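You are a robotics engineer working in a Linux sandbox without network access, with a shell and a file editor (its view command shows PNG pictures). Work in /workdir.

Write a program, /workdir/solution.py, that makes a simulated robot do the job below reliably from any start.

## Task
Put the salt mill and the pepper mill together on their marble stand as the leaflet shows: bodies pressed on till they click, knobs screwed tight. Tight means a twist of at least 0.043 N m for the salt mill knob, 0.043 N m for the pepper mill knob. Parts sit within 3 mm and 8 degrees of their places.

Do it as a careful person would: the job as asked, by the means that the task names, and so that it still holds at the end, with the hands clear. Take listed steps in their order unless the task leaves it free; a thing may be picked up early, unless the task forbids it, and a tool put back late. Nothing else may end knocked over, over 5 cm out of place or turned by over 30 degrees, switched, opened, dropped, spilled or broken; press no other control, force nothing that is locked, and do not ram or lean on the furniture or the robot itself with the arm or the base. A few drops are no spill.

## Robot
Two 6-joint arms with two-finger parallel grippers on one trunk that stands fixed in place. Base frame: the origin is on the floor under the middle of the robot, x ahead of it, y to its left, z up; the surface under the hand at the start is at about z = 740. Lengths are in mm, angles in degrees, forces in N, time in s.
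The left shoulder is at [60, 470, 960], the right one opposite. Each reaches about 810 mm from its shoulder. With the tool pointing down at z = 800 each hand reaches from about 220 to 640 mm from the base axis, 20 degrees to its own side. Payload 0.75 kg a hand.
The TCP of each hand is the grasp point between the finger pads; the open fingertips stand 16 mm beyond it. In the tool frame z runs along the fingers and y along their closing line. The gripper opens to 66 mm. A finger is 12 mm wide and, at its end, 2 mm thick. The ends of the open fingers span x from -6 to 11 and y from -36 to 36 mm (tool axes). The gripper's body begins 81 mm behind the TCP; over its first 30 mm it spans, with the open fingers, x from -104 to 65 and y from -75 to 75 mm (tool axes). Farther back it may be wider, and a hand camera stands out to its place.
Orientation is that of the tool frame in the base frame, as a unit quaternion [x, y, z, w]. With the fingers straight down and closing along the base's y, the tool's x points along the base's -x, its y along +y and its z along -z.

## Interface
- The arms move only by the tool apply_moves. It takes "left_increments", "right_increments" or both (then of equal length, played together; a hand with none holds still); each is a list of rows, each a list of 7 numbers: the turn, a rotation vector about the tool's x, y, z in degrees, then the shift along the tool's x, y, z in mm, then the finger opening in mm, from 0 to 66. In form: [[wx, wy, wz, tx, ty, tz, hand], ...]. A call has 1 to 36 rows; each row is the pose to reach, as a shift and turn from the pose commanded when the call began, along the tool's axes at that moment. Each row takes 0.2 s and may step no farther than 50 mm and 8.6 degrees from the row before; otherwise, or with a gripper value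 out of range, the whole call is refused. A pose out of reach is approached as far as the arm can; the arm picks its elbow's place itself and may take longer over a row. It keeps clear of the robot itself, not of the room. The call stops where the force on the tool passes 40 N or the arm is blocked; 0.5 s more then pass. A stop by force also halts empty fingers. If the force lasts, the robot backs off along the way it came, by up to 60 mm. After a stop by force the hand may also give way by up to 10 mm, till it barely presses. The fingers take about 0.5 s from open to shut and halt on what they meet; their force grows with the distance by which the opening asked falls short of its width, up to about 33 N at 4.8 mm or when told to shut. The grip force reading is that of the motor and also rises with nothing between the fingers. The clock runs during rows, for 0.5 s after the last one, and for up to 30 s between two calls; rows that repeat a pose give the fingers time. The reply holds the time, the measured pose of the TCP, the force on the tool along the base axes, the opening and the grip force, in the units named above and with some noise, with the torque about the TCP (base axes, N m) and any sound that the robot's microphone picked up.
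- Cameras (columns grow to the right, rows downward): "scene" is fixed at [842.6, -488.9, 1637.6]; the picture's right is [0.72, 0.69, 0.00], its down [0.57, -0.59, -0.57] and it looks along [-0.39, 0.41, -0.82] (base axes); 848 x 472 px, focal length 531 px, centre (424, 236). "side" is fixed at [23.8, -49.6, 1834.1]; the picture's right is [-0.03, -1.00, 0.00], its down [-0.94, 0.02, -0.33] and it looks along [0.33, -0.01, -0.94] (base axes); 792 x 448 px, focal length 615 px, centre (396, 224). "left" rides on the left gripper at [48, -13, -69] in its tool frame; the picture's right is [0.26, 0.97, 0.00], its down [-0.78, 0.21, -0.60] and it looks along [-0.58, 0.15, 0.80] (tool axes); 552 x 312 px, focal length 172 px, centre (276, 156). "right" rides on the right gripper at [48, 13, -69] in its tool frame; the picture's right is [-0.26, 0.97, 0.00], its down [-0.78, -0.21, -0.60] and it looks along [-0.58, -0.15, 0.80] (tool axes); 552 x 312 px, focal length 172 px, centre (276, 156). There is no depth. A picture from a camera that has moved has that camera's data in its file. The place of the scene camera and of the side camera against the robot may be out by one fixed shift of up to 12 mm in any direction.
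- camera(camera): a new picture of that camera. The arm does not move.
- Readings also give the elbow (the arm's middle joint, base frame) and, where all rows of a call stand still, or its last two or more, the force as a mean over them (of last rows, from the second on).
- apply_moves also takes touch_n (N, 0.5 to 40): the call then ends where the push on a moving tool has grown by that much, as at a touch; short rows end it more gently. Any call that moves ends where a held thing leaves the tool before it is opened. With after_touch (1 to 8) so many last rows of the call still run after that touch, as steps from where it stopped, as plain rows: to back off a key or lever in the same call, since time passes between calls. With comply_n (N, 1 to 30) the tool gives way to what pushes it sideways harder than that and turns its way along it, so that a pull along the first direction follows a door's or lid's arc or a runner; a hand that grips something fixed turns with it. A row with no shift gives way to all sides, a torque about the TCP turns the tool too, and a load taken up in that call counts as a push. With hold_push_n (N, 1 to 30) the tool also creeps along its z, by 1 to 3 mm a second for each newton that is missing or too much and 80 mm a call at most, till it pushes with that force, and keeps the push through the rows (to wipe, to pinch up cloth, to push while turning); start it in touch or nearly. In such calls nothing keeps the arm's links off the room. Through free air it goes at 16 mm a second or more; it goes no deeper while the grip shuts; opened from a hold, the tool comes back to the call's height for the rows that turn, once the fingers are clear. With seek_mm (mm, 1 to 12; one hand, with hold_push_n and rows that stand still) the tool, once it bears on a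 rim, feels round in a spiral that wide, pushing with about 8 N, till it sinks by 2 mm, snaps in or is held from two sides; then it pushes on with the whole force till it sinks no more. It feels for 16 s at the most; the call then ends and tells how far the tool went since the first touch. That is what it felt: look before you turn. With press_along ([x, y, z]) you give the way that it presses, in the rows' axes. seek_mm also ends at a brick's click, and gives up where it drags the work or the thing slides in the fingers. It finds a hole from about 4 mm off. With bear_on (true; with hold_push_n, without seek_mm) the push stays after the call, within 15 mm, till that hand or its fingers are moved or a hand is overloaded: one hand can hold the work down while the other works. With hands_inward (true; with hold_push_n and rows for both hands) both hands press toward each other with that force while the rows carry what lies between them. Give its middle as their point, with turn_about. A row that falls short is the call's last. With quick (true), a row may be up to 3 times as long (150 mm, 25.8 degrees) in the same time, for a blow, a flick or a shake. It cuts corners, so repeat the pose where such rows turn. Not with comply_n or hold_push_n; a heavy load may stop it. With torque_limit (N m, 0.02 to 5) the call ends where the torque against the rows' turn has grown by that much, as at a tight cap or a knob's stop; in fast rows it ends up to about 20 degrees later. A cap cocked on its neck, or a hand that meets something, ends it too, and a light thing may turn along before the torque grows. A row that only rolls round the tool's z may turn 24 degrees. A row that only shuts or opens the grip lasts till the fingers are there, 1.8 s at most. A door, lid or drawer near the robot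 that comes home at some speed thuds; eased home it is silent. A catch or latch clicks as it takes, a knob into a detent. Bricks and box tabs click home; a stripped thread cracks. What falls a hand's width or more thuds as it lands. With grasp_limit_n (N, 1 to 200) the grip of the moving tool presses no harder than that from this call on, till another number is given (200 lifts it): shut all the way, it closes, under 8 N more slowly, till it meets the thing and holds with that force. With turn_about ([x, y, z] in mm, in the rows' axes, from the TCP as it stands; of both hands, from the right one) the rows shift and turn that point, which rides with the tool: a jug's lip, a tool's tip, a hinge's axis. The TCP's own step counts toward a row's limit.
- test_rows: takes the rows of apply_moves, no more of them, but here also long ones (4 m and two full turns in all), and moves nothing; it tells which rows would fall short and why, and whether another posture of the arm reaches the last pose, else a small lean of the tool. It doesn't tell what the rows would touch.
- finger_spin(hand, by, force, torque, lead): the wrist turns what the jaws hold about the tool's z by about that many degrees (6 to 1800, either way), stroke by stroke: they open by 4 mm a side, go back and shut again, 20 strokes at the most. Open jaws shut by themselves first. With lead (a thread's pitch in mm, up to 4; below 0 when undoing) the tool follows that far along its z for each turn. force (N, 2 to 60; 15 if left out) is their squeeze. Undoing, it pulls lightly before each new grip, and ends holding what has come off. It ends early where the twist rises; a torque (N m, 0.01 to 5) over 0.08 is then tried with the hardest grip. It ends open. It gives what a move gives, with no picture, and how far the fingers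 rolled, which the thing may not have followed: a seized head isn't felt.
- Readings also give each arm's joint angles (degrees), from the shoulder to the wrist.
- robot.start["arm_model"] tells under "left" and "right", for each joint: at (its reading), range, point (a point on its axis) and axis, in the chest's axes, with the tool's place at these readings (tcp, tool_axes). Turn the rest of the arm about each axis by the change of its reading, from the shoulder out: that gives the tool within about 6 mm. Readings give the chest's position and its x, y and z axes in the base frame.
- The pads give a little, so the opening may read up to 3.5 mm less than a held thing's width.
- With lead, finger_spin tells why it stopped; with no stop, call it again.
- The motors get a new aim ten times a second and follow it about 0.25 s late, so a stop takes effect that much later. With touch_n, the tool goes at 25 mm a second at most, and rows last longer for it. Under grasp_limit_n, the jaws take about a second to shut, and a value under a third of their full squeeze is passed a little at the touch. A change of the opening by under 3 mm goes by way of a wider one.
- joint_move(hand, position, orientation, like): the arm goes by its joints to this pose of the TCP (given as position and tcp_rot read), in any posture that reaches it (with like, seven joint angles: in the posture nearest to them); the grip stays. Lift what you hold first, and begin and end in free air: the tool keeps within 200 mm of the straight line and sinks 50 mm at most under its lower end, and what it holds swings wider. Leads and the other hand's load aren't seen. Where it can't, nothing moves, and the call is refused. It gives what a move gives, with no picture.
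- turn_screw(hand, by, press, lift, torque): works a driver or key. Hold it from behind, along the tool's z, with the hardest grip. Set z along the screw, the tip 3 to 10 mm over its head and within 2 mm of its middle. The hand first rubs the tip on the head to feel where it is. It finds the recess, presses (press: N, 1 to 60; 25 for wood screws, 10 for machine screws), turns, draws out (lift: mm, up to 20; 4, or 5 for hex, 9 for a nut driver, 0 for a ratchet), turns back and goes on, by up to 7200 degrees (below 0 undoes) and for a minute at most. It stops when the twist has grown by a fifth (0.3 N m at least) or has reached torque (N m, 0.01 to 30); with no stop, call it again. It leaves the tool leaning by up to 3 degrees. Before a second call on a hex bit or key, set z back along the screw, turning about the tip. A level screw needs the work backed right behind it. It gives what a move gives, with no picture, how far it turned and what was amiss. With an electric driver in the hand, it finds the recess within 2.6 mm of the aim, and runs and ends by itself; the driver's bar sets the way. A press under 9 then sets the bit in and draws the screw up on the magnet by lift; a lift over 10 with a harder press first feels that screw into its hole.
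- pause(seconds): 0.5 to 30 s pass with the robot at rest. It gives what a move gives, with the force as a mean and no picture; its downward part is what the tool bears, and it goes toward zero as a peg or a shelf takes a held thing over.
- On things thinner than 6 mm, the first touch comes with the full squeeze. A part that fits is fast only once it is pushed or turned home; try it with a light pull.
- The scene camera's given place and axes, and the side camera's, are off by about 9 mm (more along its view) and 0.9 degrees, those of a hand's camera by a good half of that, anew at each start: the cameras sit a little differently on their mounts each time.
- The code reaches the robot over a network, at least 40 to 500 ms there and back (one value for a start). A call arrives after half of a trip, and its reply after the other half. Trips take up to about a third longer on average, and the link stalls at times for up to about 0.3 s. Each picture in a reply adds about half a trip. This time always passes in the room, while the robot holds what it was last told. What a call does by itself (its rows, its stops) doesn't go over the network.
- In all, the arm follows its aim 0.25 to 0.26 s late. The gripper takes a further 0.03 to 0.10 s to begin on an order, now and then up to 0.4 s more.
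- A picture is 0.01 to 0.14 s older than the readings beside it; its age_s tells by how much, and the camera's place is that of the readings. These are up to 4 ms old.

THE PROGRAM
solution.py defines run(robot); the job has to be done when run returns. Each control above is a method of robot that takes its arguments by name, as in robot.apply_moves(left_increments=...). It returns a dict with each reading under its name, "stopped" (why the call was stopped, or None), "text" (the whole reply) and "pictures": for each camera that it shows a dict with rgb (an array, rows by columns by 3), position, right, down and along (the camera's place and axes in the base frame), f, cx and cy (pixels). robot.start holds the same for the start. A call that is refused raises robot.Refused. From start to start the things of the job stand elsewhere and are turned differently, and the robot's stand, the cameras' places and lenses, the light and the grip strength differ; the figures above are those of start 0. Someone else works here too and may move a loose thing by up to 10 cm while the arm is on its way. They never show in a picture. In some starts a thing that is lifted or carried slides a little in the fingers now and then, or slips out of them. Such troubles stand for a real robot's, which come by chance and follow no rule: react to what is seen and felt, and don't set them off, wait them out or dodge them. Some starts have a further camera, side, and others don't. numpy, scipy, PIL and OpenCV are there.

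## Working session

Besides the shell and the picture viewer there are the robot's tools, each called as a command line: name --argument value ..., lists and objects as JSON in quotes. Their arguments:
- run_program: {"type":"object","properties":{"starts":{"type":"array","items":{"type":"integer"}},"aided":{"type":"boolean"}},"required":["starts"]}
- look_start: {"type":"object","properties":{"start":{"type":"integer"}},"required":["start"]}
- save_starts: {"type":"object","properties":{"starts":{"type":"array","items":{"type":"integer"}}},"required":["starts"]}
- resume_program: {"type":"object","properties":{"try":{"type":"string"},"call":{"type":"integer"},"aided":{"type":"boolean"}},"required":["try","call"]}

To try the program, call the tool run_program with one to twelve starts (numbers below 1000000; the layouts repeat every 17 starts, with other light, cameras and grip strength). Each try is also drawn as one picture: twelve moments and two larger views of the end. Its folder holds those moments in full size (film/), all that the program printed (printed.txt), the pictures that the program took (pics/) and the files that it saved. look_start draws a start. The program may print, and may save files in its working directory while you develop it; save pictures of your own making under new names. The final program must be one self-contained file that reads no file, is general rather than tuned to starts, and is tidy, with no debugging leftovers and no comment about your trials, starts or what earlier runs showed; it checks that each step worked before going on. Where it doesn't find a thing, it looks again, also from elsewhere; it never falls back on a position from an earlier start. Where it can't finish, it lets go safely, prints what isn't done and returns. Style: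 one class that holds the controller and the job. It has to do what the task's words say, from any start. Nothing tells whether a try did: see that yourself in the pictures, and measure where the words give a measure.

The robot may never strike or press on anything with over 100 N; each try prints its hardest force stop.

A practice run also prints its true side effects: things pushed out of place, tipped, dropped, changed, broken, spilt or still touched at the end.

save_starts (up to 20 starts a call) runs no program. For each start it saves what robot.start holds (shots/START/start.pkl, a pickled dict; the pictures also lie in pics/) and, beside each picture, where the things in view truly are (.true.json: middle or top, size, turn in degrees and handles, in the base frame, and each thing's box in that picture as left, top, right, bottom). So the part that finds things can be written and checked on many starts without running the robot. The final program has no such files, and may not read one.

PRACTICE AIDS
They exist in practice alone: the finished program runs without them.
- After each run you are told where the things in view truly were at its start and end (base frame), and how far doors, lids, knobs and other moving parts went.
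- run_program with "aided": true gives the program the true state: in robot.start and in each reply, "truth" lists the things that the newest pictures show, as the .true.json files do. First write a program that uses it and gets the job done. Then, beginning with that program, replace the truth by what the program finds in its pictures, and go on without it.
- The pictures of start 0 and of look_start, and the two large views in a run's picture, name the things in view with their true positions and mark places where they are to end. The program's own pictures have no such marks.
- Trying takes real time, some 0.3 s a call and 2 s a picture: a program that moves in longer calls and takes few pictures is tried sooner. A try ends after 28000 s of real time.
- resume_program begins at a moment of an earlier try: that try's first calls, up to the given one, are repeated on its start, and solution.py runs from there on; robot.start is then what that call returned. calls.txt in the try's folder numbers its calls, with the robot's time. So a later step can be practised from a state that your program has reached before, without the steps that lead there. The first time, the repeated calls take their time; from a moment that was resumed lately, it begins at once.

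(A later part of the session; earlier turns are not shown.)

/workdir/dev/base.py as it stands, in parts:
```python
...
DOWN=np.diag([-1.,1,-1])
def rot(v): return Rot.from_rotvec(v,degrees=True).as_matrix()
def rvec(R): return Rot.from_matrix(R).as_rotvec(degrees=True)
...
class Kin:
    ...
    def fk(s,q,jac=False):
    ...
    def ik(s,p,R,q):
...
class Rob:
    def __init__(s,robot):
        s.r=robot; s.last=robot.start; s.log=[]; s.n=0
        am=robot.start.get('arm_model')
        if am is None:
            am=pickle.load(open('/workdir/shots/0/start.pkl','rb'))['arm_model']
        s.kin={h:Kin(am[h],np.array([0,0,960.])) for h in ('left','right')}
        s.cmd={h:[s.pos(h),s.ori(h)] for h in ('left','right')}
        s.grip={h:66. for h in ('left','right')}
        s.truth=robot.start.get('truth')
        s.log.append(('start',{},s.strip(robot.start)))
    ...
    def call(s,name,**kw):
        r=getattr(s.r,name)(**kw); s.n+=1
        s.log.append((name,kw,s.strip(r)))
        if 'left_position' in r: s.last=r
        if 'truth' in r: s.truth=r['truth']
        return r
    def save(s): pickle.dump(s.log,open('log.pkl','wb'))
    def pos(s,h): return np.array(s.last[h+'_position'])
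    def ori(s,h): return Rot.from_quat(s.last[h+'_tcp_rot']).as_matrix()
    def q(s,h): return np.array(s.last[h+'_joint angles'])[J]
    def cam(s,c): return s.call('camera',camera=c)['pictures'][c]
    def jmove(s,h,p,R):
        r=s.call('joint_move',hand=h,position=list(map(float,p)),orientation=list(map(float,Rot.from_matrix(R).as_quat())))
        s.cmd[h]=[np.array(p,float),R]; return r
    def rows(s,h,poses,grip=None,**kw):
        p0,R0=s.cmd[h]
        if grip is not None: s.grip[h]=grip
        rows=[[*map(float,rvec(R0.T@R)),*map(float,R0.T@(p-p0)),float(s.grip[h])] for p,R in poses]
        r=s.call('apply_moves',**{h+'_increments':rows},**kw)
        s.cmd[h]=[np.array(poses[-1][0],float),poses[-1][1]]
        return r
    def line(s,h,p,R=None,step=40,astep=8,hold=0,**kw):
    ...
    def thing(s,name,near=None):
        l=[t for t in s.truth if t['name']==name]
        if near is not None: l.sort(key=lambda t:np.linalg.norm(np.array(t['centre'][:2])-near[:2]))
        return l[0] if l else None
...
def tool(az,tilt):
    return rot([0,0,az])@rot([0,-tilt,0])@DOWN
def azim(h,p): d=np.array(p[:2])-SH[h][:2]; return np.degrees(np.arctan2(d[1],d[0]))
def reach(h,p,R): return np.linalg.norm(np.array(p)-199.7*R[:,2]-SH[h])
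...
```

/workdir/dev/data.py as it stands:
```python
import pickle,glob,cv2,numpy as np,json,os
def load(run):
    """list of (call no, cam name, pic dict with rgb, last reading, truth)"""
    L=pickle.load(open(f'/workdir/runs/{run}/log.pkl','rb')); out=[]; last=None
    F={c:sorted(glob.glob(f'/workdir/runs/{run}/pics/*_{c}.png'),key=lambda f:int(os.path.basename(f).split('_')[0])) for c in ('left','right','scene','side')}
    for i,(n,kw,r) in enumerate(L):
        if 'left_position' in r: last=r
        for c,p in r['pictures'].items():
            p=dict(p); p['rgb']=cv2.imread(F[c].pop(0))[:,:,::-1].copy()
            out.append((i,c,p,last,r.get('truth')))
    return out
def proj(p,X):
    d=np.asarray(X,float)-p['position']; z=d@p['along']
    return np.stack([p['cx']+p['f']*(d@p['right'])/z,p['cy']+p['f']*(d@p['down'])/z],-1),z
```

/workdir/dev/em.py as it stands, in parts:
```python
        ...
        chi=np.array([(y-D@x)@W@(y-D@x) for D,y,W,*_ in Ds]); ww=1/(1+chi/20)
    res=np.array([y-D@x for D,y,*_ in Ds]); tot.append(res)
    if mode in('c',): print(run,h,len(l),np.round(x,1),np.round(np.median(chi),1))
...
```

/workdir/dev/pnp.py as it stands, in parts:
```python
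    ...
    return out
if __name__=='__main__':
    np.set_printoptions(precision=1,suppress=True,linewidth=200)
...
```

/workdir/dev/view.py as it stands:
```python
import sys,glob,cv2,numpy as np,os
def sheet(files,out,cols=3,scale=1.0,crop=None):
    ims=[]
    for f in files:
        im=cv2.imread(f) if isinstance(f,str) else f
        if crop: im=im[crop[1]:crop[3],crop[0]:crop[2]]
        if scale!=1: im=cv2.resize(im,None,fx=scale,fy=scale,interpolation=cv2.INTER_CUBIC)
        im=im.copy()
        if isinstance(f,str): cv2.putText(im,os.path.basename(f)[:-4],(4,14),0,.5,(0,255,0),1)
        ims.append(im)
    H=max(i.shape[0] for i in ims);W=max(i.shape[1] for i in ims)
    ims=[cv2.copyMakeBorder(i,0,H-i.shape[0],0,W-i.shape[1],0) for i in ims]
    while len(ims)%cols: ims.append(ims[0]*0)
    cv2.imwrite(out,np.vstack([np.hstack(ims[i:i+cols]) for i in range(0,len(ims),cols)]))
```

```bash
cd /workdir
cat > solution.py <<'E'
import sys; sys.path.insert(0,'/workdir/dev')
from base import *
def run(robot):
    b=Rob(robot)
    for h,sg in (('left',1),('right',-1)): b.jmove(h,[380,250*sg,1020],tool(-30*sg,0))
    for g in (66,48,30,12,0):
        b.grip={'left':g,'right':g}
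        b.call('apply_moves',left_increments=[[0]*6+[g]]*3,right_increments=[[0]*6+[g]]*3)
        b.cam('left');b.cam('right')
    b.grip={'left':66,'right':40}
    b.line('left',[350,90,1000],tool(-90,45),hold=2)
    for az,tl in ((0,0),(45,0),(90,0),(90,45)):
        b.line('right',[350,-60,975],tool(az,tl),hold=2); b.cam('left'); b.cam('right')
    b.line('right',[350,-160,930],tool(0,0),hold=2); b.cam('left')
    b.line('right',[350,-160,930],tool(90,0),hold=2); b.cam('left')
    b.save()
E
```

```text
(no output)
```

run_program --starts '[0]'

```text
start 0: the program ran to its end; ended at 31 s after 34 calls; force stops 0; side effects: none; picture: runs/008_start0/film.png
truly, at the start (base frame, mm): marble mill stand middle [482.0, -81.0, 751.0], turned 13.0 degrees; salt mill foot middle [362.0, 270.0, 761.0], turned 146.0 degrees; salt mill shaft middle [536.0, 223.0, 831.0], turned -90.0 degrees; salt burr ring middle [330.0, 41.0, 749.0], turned 53.0 degrees; mill spring middle [417.0, 208.0, 763.0], turned -153.0 degrees; mill bush middle [499.0, 65.0, 748.0], turned -45.0 degrees; salt mill top middle [410.0, 405.0, 757.0], turned -112.0 degrees; pepper mill foot middle [325.0, -133.0, 749.0], turned -13.0 degrees; pepper mill shaft middle [536.0, -313.0, 831.0], turned -90.0 degrees; pepper burr ring middle [357.0, -275.0, 761.0], turned 36.0 degrees; mill spring middle [533.0, -465.0, 751.0], turned -47.0 degrees; mill bush middle [451.0, -399.0, 760.0], turned 152.0 degrees; pepper mill top middle [561.0, -228.0, 769.0], turned -18.0 degrees; salt mill body middle [575.0, 394.0, 790.0], turned -20.0 degrees; salt mill knob middle [474.0, 193.0, 762.0], turned 158.0 degrees; pepper mill body middle [456.0, -493.0, 790.0], turned -56.0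 degrees
truly, at the end (base frame, mm): marble mill stand middle [482.0, -81.0, 751.0], turned 13.0 degrees; salt mill foot middle [362.0, 270.0, 761.0], turned 146.0 degrees; salt mill shaft middle [536.0, 223.0, 831.0], turned -90.0 degrees; salt burr ring middle [330.0, 41.0, 749.0], turned 53.0 degrees; mill spring middle [417.0, 208.0, 763.0], turned -153.0 degrees; mill bush middle [499.0, 65.0, 748.0], turned -45.0 degrees; salt mill top middle [410.0, 405.0, 757.0], turned -112.0 degrees; pepper mill foot middle [325.0, -133.0, 749.0], turned -13.0 degrees; pepper mill shaft middle [536.0, -313.0, 831.0], turned -90.0 degrees; pepper burr ring middle [357.0, -275.0, 761.0], turned 36.0 degrees; mill spring middle [533.0, -465.0, 751.0], turned -47.0 degrees; mill bush middle [451.0, -399.0, 760.0], turned 152.0 degrees; pepper mill top middle [561.0, -228.0, 769.0], turned -18.0 degrees; salt mill body middle [575.0, 394.0, 790.0], turned -20.0 degrees; salt mill knob middle [474.0, 193.0, 762.0], turned 158.0 degrees; pepper mill body middle [456.0, -493.0, 790.0], turned -56.0 degrees
```

```bash
cd /workdir/dev; python3 -c "
from view import *
from data import *
run=sorted(os.listdir('../runs'))[-1]; print(run)
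D=load(run)
ims=[(255*(p['rgb'][::-1,::-1,::-1]/255.)**.55).astype(np.uint8) for i,c,p,l,T in D if c=='left']
sheet([ims[i] for i in (1,3,5,6,8,9,10,11)],'../v/b.png',cols=2,scale=1.5)
print([(l['left_grip_width'],l['right_grip_width']) for i,c,p,l,T in D if c=='left'])
"
```

```text
008_start0
[(66.1, 66.1), (66.1, 66.1), (48.1, 48.1), (30.1, 30.1), (12.1, 12.1), (0.0, 0.0), (65.9, 40.0), (65.9, 40.0), (65.9, 40.0), (65.9, 40.0), (65.9, 40.0), (65.9, 40.0)]
```

View /workdir/v/b.png

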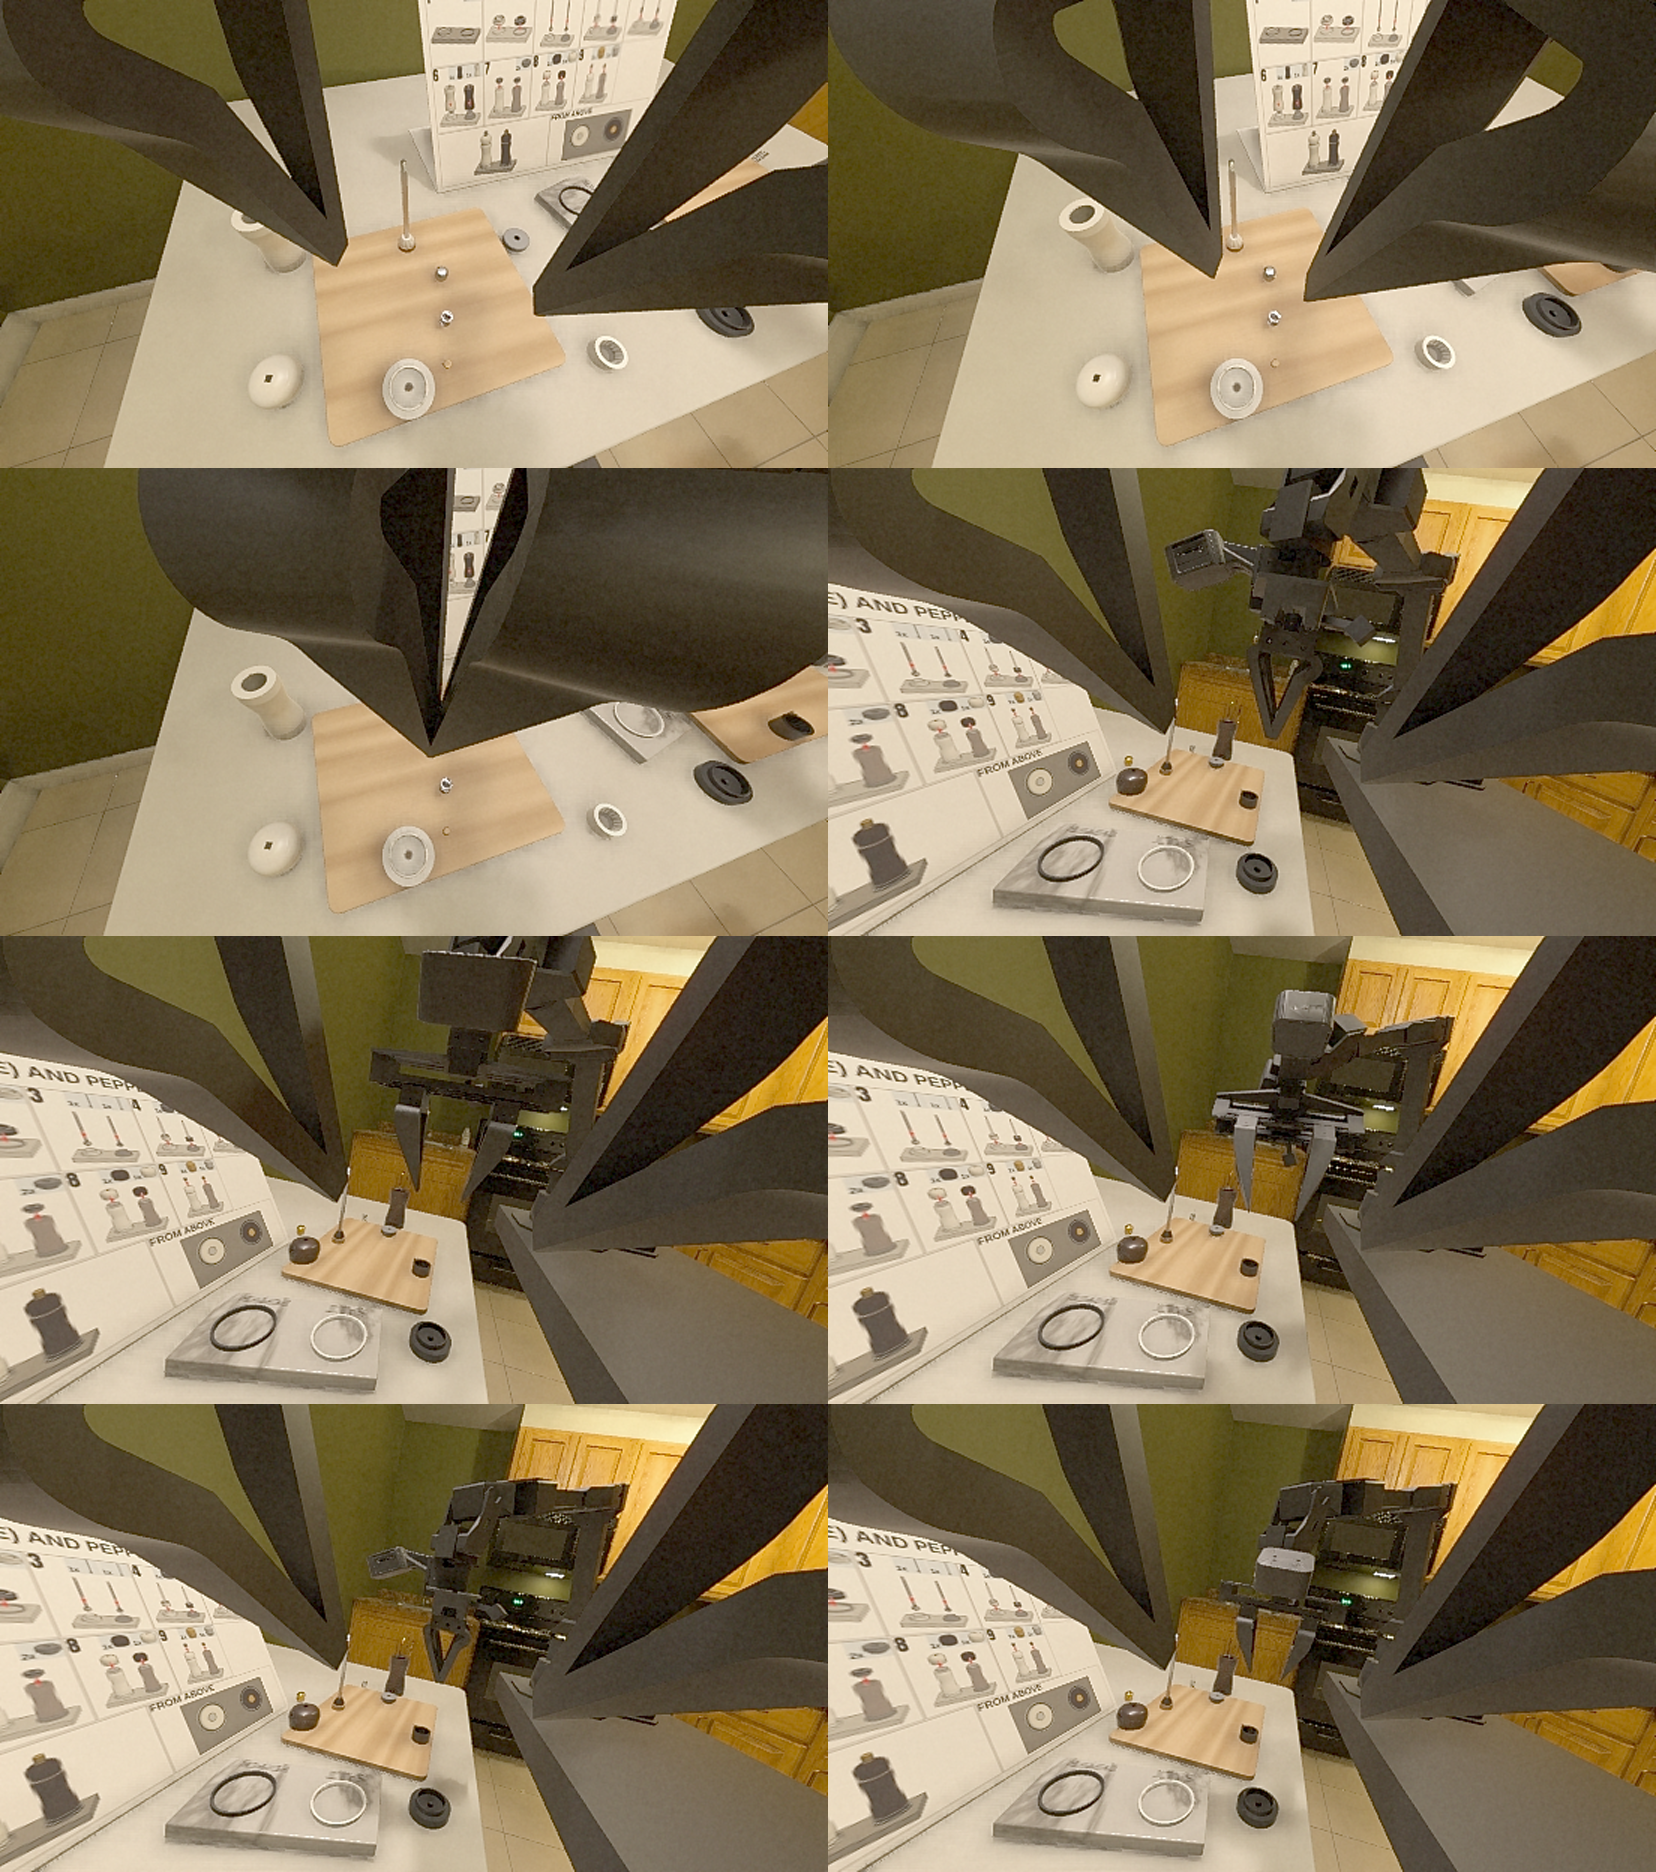

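```bash
cd /workdir/dev; sed -i "s/^for mode in .*/CAL={}\nfor mode in ['']:/; s/^    res=np.array/    CAL[run,h]=x; print(run,h,np.round(x,1))\n    res=np.array/" em.py; echo "pickle.dump(CAL,open('cal.pkl','wb'))" >> em.py; python3 em.py
cat > exp.py <<'E'
from base import *
class Ex(Rob):
    def setup(s,run):
        C=pickle.load(open('/workdir/dev/cal.pkl','rb')); s.dq={h:C[run,h][:6] for h in ('left','right')}
        s.std=set(s.last)
    def true(s,h):
        k=s.kin[h]; q=s.q(h); p0,R0=k.fk(q); p1,R1=k.fk(q+s.dq[h])
        return s.pos(h)+p1-p0,R1@R0.T@s.ori(h)
    def toread(s,h,p,R):
        k=s.kin[h]; q=k.ik(p,R,s.q(h)); return k.fk(q-s.dq[h])
    def go(s,h,p,R,**kw):
        pr,Rr=s.toread(h,np.array(p,float),R)
        assert reach(h,pr,Rr)<603,reach(h,pr,Rr)
        return s.line(h,pr+[0,0,8],Rr,**kw)
    def shift(s,h,d,w=(0,0,0),**kw):
        p,R=s.cmd[h]; return s.line(h,p+d,rot(w)@R,**kw)
    def servo(s,h,p,R,tol=.6,ztol=1.5,n=12):
        for i in range(n):
            pt,Rt=s.true(h); e=p-pt; w=rvec(R@Rt.T)
            if np.hypot(*e[:2])<tol and abs(e[2])<ztol and np.linalg.norm(w)<.5: break
            s.shift(h,e,w,hold=1)
        pt,Rt=s.true(h); print('  servo',i,p-pt,rvec(R@Rt.T))
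    def show(s,h,tag,*names):
        r=s.last; pt,Rt=s.true(h)
        print(tag,np.round(pt,1),'F',r[h+'_wrist_force'],'g',r[h+'_grip_width'],r[h+'_finger_force'],r['stopped'] or '',
          {k:v for k,v in r.items() if k not in s.std and 'allow' not in k and 'mean force' not in k} or '')
        for n in names:
            t=s.thing(n,pt); print('      ',n,t and (t['centre'],t['yaw'],t['tilt'],t['foot_top_z']))
    def grab(s,h,g,**kw): return s.rows(h,[tuple(s.cmd[h])],grip=g,**kw)
    def pick(s,h,c,ztcp,R,op=66,**kw):
        s.go(h,[*s.true(h)[0][:2],1010],s.true(h)[1])
        s.go(h,[c[0],c[1],1010],R,grip=op)
        s.go(h,[c[0],c[1],ztcp+40],R,hold=1); s.servo(h,np.array([c[0],c[1],ztcp+40]),R,1.5,4,3)
        s.shift(h,[0,0,-34],step=10); s.servo(h,np.array([c[0],c[1],ztcp]),R,1,1.5)
        s.grab(h,0,**kw)
    def down(s,h,name,xy,zc,step=4,n=12):
        for i in range(n):
            t=s.thing(name,s.true(h)[0]); c=np.array(t['centre'])
            e=np.r_[np.array(xy)-c[:2],0]
            s.shift(h,np.clip(e*.7,-1,1)+[0,0,-step],step=2); s.show(h,' dn',name)
            if s.thing(name,s.true(h)[0])['centre'][2]<=zc: break
E
cd ..; cat > solution.py <<'E'
import sys; sys.path.insert(0,'/workdir/dev')
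from exp import *
def run(robot):
    b=Ex(robot); b.setup('007_start0'); h='right'
    seat=np.array([482,-81,760])+rot([0,0,13])@[51,8,0]; print(seat)
    b.jmove('left',[400,130,950],tool(-55,35)); b.jmove(h,[400,-300,1030],DOWN)
    N='pepper mill foot'; c=np.array(b.thing(N)['centre']); TL=25
    b.pick(h,c,740+5+16,tool(azim(h,c),TL),grasp_limit_n=15); b.show(h,'grab',N)
    b.shift(h,[0,0,80],hold=2); b.show(h,'lift',N); b.cam(h)
    R=tool(azim(h,seat),TL)
    b.go(h,seat+[0,0,100],R); b.go(h,seat+[0,0,42],R,step=10,hold=1); b.show(h,'over',N)
    pt,Rt=b.true(h); off=np.array(b.thing(N)['centre'])-pt; print('off',off,Rt.T@off)
    b.servo(h,seat+[0,0,19]-off,R); b.show(h,'over',N); b.cam(h); b.cam('left')
    b.down(h,N,seat[:2],769,n=8)
    b.shift(h,[0,0,-10],step=2); b.show(h,'push',N)
    b.shift(h,[0,0,-10],step=2); b.show(h,'push',N)
    b.shift(h,[0,0,20],step=5); b.show(h,'ease',N)
    b.grab(h,66); b.show(h,'open',N)
    b.shift(h,[0,0,80],step=10); b.show(h,'up',N,'marble mill stand'); b.cam(h)
    print('calls',b.n)
    b.save()
E
```

```text
MODE 
007_start0 right [  0.8   0.4  -0.7  -2.2   1.6   2.7 -10.9  -0.4   9.9   0.3   0.5   0.2]
007_start0 left [-0.3  0.5 -0.8  0.5  1.5 -1.9 -3.6  9.3  5.7  0.4 -0.1 -0. ]
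007_start3 right [-0.3  0.1 -0.   1.  -0.6 -1.9 -3.1  1.   8.4  0.1 -0.7 -0.1]
007_start3 left [ 0.3 -0.6  0.7 -1.4 -0.7  0.8  1.7 -1.3 -0.4 -0.2 -0.1 -0. ]
007_start10 right [ 0.9 -0.2  0.6 -1.6 -1.9 -1.6 -4.  -6.8  7.5 -0.1 -0.1 -0. ]
007_start10 left [ 1.1  0.1 -0.  -3.1 -0.   0.7 -8.9  0.3  6.5 -0.5 -0.2 -0. ]
007_start11 right [-0.7  0.3 -0.6  1.9  1.1  0.4  4.1 -2.2 -4.  -0.1  0.6  0. ]
007_start11 left [-1.   0.2 -0.6  2.8  0.8 -1.7 -1.3 -0.3  6.1  0.2 -0.2  0.1]
  mad [1.17 1.15 1.09 0.21 0.3  0.11]
```

run_program --starts '[0]' --aided true

```text
start 0: the program ran to its end; ended at 53 s after 45 calls; force stops 0; side effects: none; picture: runs/009_start0/film.png
truly, at the start (base frame, mm): marble mill stand middle [482.0, -81.0, 751.0], turned 13.0 degrees; salt mill foot middle [362.0, 270.0, 761.0], turned 146.0 degrees; salt mill shaft middle [536.0, 223.0, 831.0], turned -90.0 degrees; salt burr ring middle [330.0, 41.0, 749.0], turned 53.0 degrees; mill spring middle [417.0, 208.0, 763.0], turned -153.0 degrees; mill bush middle [499.0, 65.0, 748.0], turned -45.0 degrees; salt mill top middle [410.0, 405.0, 757.0], turned -112.0 degrees; pepper mill foot middle [325.0, -133.0, 749.0], turned -13.0 degrees; pepper mill shaft middle [536.0, -313.0, 831.0], turned -90.0 degrees; pepper burr ring middle [357.0, -275.0, 761.0], turned 36.0 degrees; mill spring middle [533.0, -465.0, 751.0], turned -47.0 degrees; mill bush middle [451.0, -399.0, 760.0], turned 152.0 degrees; pepper mill top middle [561.0, -228.0, 769.0], turned -18.0 degrees; salt mill body middle [575.0, 394.0, 790.0], turned -20.0 degrees; salt mill knob middle [474.0, 193.0, 762.0], turned 158.0 degrees; pepper mill body middle [456.0, -493.0, 790.0], turned -56.0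 degrees
truly, at the end (base frame, mm): marble mill stand middle [483.0, -81.0, 751.0], turned 12.0 degrees; salt mill foot middle [362.0, 270.0, 761.0], turned 146.0 degrees; salt mill shaft middle [536.0, 223.0, 831.0], turned -90.0 degrees; salt burr ring middle [330.0, 41.0, 749.0], turned 53.0 degrees; mill spring middle [417.0, 208.0, 763.0], turned -153.0 degrees; mill bush middle [499.0, 65.0, 748.0], turned -45.0 degrees; salt mill top middle [410.0, 405.0, 757.0], turned -112.0 degrees; pepper mill foot middle [532.0, -57.0, 771.0], turned -23.0 degrees; pepper mill shaft middle [536.0, -313.0, 831.0], turned -90.0 degrees; pepper burr ring middle [357.0, -275.0, 761.0], turned 36.0 degrees; mill spring middle [533.0, -465.0, 751.0], turned -47.0 degrees; mill bush middle [451.0, -399.0, 760.0], turned 152.0 degrees; pepper mill top middle [561.0, -228.0, 769.0], turned -18.0 degrees; salt mill body middle [575.0, 394.0, 790.0], turned -20.0 degrees; salt mill knob middle [474.0, 193.0, 762.0], turned 158.0 degrees; pepper mill body middle [456.0, -493.0, 790.0], turned -56.0 degrees
53  2.48] [0.31 0.2  0.1 ]
  servo 3 [-0.27  0.51  0.44] [ 0.04 -0.07  0.01]
grab [ 326.7 -134.3  760.6] F [-3.5, -5.9, 3.3] g 53.5 13.1  
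       pepper mill foot ([329.0, -136.0, 749.0], -13.0, 0, [740.0, 758.0])
lift [ 324.1 -136.7  831.2] F [1.2, -0.7, -8.6] g 53.5 13.2  
       pepper mill foot ([327.0, -139.0, 819.0], -14.0, 2, [809.0, 829.0])
over [529.6 -64.2 805.2] F [0.3, 0.5, 3.8] g 53.5 13.2  
       pepper mill foot ([532.0, -66.0, 794.0], -24.0, 1, [784.0, 803.0])
off [  2.39  -1.78 -11.25] [ 4.04 -2.88 10.53]
  servo 11 [0.65 0.44 2.67] [ 0.31 -0.13 -0.06]
over [526.9 -60.4 787.6] F [5.5, 4.3, -5.1] g 53.5 13.3  
       pepper mill foot ([530.0, -62.0, 776.0], -24.0, 0, [767.0, 785.0])
 dn [527.4 -60.  788.5] F [1.1, 0.5, -2.7] g 53.5 12.6  
       pepper mill foot ([530.0, -61.0, 776.0], -24.0, 0, [767.0, 785.0])
 dn [528.4 -59.  789.2] F [6.4, 4.5, -1.7] g 53.5 13.0  
       pepper mill foot ([531.0, -60.0, 777.0], -24.0, 1, [768.0, 787.0])
 dn [529.3 -58.1 789.5] F [6.4, 6.8, -0.4] g 53.5 13.0  
       pepper mill foot ([532.0, -60.0, 778.0], -24.0, 1, [768.0, 787.0])
 dn [527.9 -59.4 785.6] F [8.0, 7.3, -0.7] g 53.5 13.2  
       pepper mill foot ([531.0, -61.0, 774.0], -24.0, 1, [764.0, 783.0])
 dn [527.6 -59.5 783.8] F [7.4, 6.6, 0.8] g 53.5 12.7  
       pepper mill foot ([530.0, -61.0, 772.0], -24.0, 1, [762.0, 782.0])
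 dn [528.3 -58.8 783.7] F [3.3, 4.1, 3.4] g 53.5 12.8  
       pepper mill foot ([531.0, -60.0, 772.0], -24.0, 2, [762.0, 782.0])
 dn [529.  -58.  783.6] F [3.1, 2.9, 6.1] g 53.5 13.4  
       pepper mill foot ([532.0, -59.0, 772.0], -24.0, 2, [762.0, 782.0])
 dn [529.5 -57.7 783.4] F [2.6, 1.9, 9.2] g 53.5 13.4  
       pepper mill foot ([533.0, -59.0, 772.0], -24.0, 3, [761.0, 782.0])
push [531.3 -56.2 782.6] F [-1.1, -1.2, 15.5] g 53.5 12.6  
       pepper mill foot ([534.0, -58.0, 771.0], -23.0, 4, [761.0, 782.0])
push [532.6 -54.9 778.7] F [-17.1, -14.4, 21.7] g 53.5 13.4  
       pepper mill foot ([535.0, -57.0, 771.0], -22.0, 9, [758.0, 784.0])
ease [530.5 -56.3 779.1] F [12.0, 11.4, 0.5] g 53.5 13.3  
       pepper mill foot ([533.0, -58.0, 771.0], -23.0, 8, [758.0, 784.0])
open [527.3 -52.7 779.6] F [-5.1, -3.0, 0.6] g 65.9 0.1  
       pepper mill foot ([532.0, -57.0, 771.0], -23.0, 9, [757.0, 785.0])
up [522.8 -66.1 832.4] F [1.8, 0.2, -8.0] g 66.1 0.0  
       pepper mill foot ([532.0, -57.0, 771.0], -23.0, 9, [757.0, 785.0])
       marble mill stand ([483.0, -81.0, 751.0], 12.0, 0, [740.0, 763.0])
calls 45
```

```bash
cd /workdir/dev; cat > kid.py <<'E'
from base import *
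def replay(run):
    L=pickle.load(open(f'/workdir/runs/{run}/log.pkl','rb')); am=L[0][2]['arm_model']
    K={h:Kin(am[h],np.array([0,0,960.])) for h in am}; cmd={}; out=[]
    for n,kw,r in L[1:]:
        if n=='joint_move': cmd[kw['hand']]=(np.array(kw['position']),Rot.from_quat(kw['orientation']).as_matrix())
        for h in K:
            if h+'_increments' in kw and h in cmd:
                w=np.array(kw[h+'_increments'][-1]); p,R=cmd[h]; cmd[h]=(p+R@w[3:6],R@rot(w[:3]))
                q=np.array(r[h+'_joint angles'])[J]; qc=K[h].ik(*cmd[h],q); p,R,Jm=K[h].fk(q,True)
                tau=Jm.T@np.r_[np.array(r[h+'_wrist_force'])/1000*180/np.pi,r[h+'_moment']]
                out.append((h,q,qc,tau,np.array(r[h+'_position']),cmd[h][0],np.array(r[h+'_wrist_force'])))
    return out
if __name__=='__main__':
  o=replay('005_start0')
  E=np.array([x[2]-x[1] for x in o]); T=np.array([x[3] for x in o])
  A=np.c_[E,np.ones(len(E))]
  X=np.linalg.lstsq(A,T,rcond=None)[0]; print(X.T, (T-A@X).std(0), T.std(0))
  for x in o[-21::2]: print(x[2]-x[1],x[3])
  print()
  for x in replay('009_start0')[-32:]: print(x[2]-x[1],x[3],x[5]-x[4])
E
python3 kid.py
```

```text
[[-0.77  0.01 -0.09  0.23 -0.02  0.46 -0.06]
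 [ 0.99  0.29 -3.83  2.73 -4.61 -0.83 -1.44]
 [ 2.01  3.45 -5.48  4.06 -8.31 -1.19  0.76]
 [-0.26  0.01 -0.1  -0.17 -0.13  0.05 -0.06]
 [ 1.49  3.35 -3.32  2.62 -5.87 -0.76  1.71]
 [-0.02  0.    0.03  0.02  0.04 -0.04  0.02]] [0.3  1.12 2.09 0.12 1.46 0.02] [0.31 1.67 3.47 0.13 2.65 0.02]
[-0.01 -1.47  0.04  0.03 -0.34  0.05] [-0.07 -1.92 -4.08 -0.05 -3.05 -0.  ]
[-0.01 -1.56 -0.04  0.03 -0.36  0.05] [ 0.39 -1.45 -4.28  0.13 -3.5   0.03]
[-0.01 -1.62 -0.7   0.03  0.15  0.05] [ 0.5  -1.24 -4.57  0.16 -3.83 -0.02]
[-0.01 -1.63 -0.33  0.03 -0.11  0.05] [-0.69 -1.8  -4.56 -0.27 -3.45  0.01]
[-0.01 -1.61 -0.12  0.03 -0.24  0.05] [ 0.01 -1.6  -4.23  0.01 -3.21 -0.03]
[-0.01 -1.45  0.32  0.03 -0.44  0.05] [ 0.07 -1.56 -3.26 -0.   -2.25 -0.01]
[-0.01 -1.37  0.22  0.03 -0.42  0.05] [-0.31 -1.46 -3.13 -0.1  -2.16  0.06]
[-0.01 -1.25  0.46  0.03 -0.68  0.05] [-0.09 -0.62 -1.07 -0.03 -0.57 -0.  ]
[-0.01 -1.11  0.35  0.03 -0.51  0.05] [ 0.18 -2.06 -2.82  0.12 -1.46  0.02]
[-0.01 -0.94  0.1   0.03 -0.33  0.04] [ 0.02 -1.68 -2.41 -0.03 -1.25 -0.03]
[-0.01 -0.85  0.21  0.03 -0.33  0.04] [-0.2  -1.41 -1.83 -0.07 -0.85 -0.03]

[-0.   -0.21 -0.65 -1.85 -0.39  2.03] [ 0.54 -0.15  2.57 -0.04  1.3  -0.05] [4.59 4.61 4.93]
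[ 0.1  -0.35 -0.57 -2.75 -0.06  3.04] [-0.18 -0.82  1.8   0.06  0.93  0.06] [3.61 4.03 4.77]
[ 0.23 -0.43 -0.55 -4.25 -0.17  4.6 ] [-0.26 -0.12  2.38  0.06  0.89  0.07] [3.43 4.44 5.24]
[ 0.23 -0.43 -0.45 -0.55 -0.17  0.9 ] [-0.49 -0.04  2.21  0.07  0.97  0.09] [2.33 5.04 5.24]
[-0.17 -1.56 -0.72  0.42 -0.18 -0.48] [-0.58  3.33  2.08 -0.08  0.37 -0.  ] [ 6.33  6.24 15.44]
[ 0.31 -0.33 -0.86 -0.03 -0.09  0.37] [-0.21  0.91  4.04 -0.04  2.78  0.03] [1.85 5.14 8.66]
[ 0.11 -0.48  0.16 -0.03 -0.46  0.36] [ 0.14 -2.17 -1.25 -0.06 -0.14 -0.06] [0.37 2.34 4.82]
[-0.14 -0.26  0.09  0.2  -0.42 -0.21] [-0.09 -2.86 -2.09  0.1  -0.59  0.07] [2.07 0.41 3.12]
[-0.28 -0.2  -0.37  0.06  0.08 -0.12] [ 0.16 -2.51 -2.14 -0.01 -0.73 -0.03] [ 3.83 -0.96  3.81]
[-0.17 -0.2  -0.76 -0.01  0.34 -0.31] [-0.15 -0.76  1.4   0.02  1.03  0.05] [4.41 0.54 6.1 ]
[-0.13 -0.21 -1.17 -0.25  0.22  0.26] [ 0.3   0.52  3.16 -0.05  2.03 -0.05] [5.87 2.45 9.37]
[-0.01 -0.54 -0.61 -0.41 -0.44  0.33] [0.37 1.34 4.77 0.1  2.89 0.04] [ 5.43  3.21 10.45]
[ 0.07 -0.79 -0.21  0.23 -0.16 -0.21] [-0.76 -1.4  -1.63 -0.06 -0.65  0.03] [ 2.38  3.39 10.33]
[-0.01 -1.04 -0.13  0.47  0.14 -0.28] [ 0.48 -1.48 -2.44  0.01 -1.33 -0.09] [ 1.84  2.88 11.91]
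[-0.07 -1.25 -0.11 -0.08  0.23  0.15] [ 0.08 -0.51 -1.45 -0.06 -1.04 -0.05] [ 3.09  1.49 14.28]
[-0.11 -1.57 -0.12 -0.36  0.04  0.53] [ 0.12 -1.09 -3.53  0.13 -2.16  0.05] [ 4.8   2.13 17.89]
[-0.13 -1.8  -0.26 -0.49 -0.08  0.5 ] [ 0.16  1.4  -0.52  0.11 -0.85  0.06] [ 6.45  3.   21.36]
[-0.07 -1.99 -0.45  0.3  -0.18 -0.38] [-0.24  2.17  0.22  0.06 -0.44  0.08] [ 6.81  5.08 24.52]
[-0.08 -2.08 -0.57  0.45 -0.12 -0.52] [-0.16  2.07 -0.32 -0.14 -0.73 -0.09] [ 7.38  5.55 27.13]
[-0.06 -1.68 -0.51  0.46 -0.38 -0.52] [-0.22  1.76  0.87 -0.07  0.3   0.  ] [ 6.71  5.34 22.23]
[-0.1  -1.37 -0.27  0.52 -0.52 -0.52] [-0.45  0.05 -1.55 -0.11 -0.94 -0.04] [ 5.63  3.93 17.43]
[-0.13 -1.23  0.19  0.49 -0.73 -0.61] [ 0.64 -1.04 -2.5   0.05 -1.33 -0.07] [ 3.96  2.13 13.13]
[-0.14 -1.11 -0.09  0.54 -0.46 -0.59] [ 0.19 -1.13 -2.9  -0.02 -1.55 -0.04] [ 4.26  2.43 13.03]
[-0.13 -0.89 -0.08  0.58 -0.4  -0.62] [ 0.17 -1.92 -3.15  0.04 -1.52 -0.05] [ 3.78  2.12 10.83]
[-0.16 -0.55  0.    0.44 -0.32 -0.42] [ 0.66 -2.75 -2.59  0.12 -0.94 -0.04] [2.91 1.   6.83]
[-0.19 -0.37  0.31  0.32 -0.3  -0.53] [ 0.18 -4.22 -3.2   0.11 -0.98 -0.01] [ 1.43 -0.7   2.93]
[-0.2  -0.21  0.76  0.38 -0.61 -0.61] [-0.07 -5.96 -3.95  0.1  -1.07 -0.01] [-0.07 -2.   -0.97]
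[-0.1   0.69  0.52  0.37 -0.47 -0.52] [ 0.12 -8.98 -4.57  0.13 -0.74 -0.08] [ -1.97  -3.3  -10.17]
[-0.2   1.33  0.51  0.36 -0.5  -0.82] [ 0.04 -9.59 -0.53  0.01  1.8   0.07] [ -3.37  -4.5  -16.37]
[-0.2  -0.81  0.66  0.18  0.59 -1.31] [ 0.39 -3.55 -5.78  0.28 -3.2   0.12] [-1.27 -3.2   3.33]
[-0.6  -0.71  0.66 -0.02  0.49 -1.31] [ 0.72  0.45  1.45  0.03  0.75 -0.05] [ 1.93 -6.9   2.83]
[-0.   -2.24 -1.   -0.29 -0.03  0.2 ] [-0.65  4.45  2.17 -0.1   0.13  0.04] [ 7.23  5.5  30.43]
```

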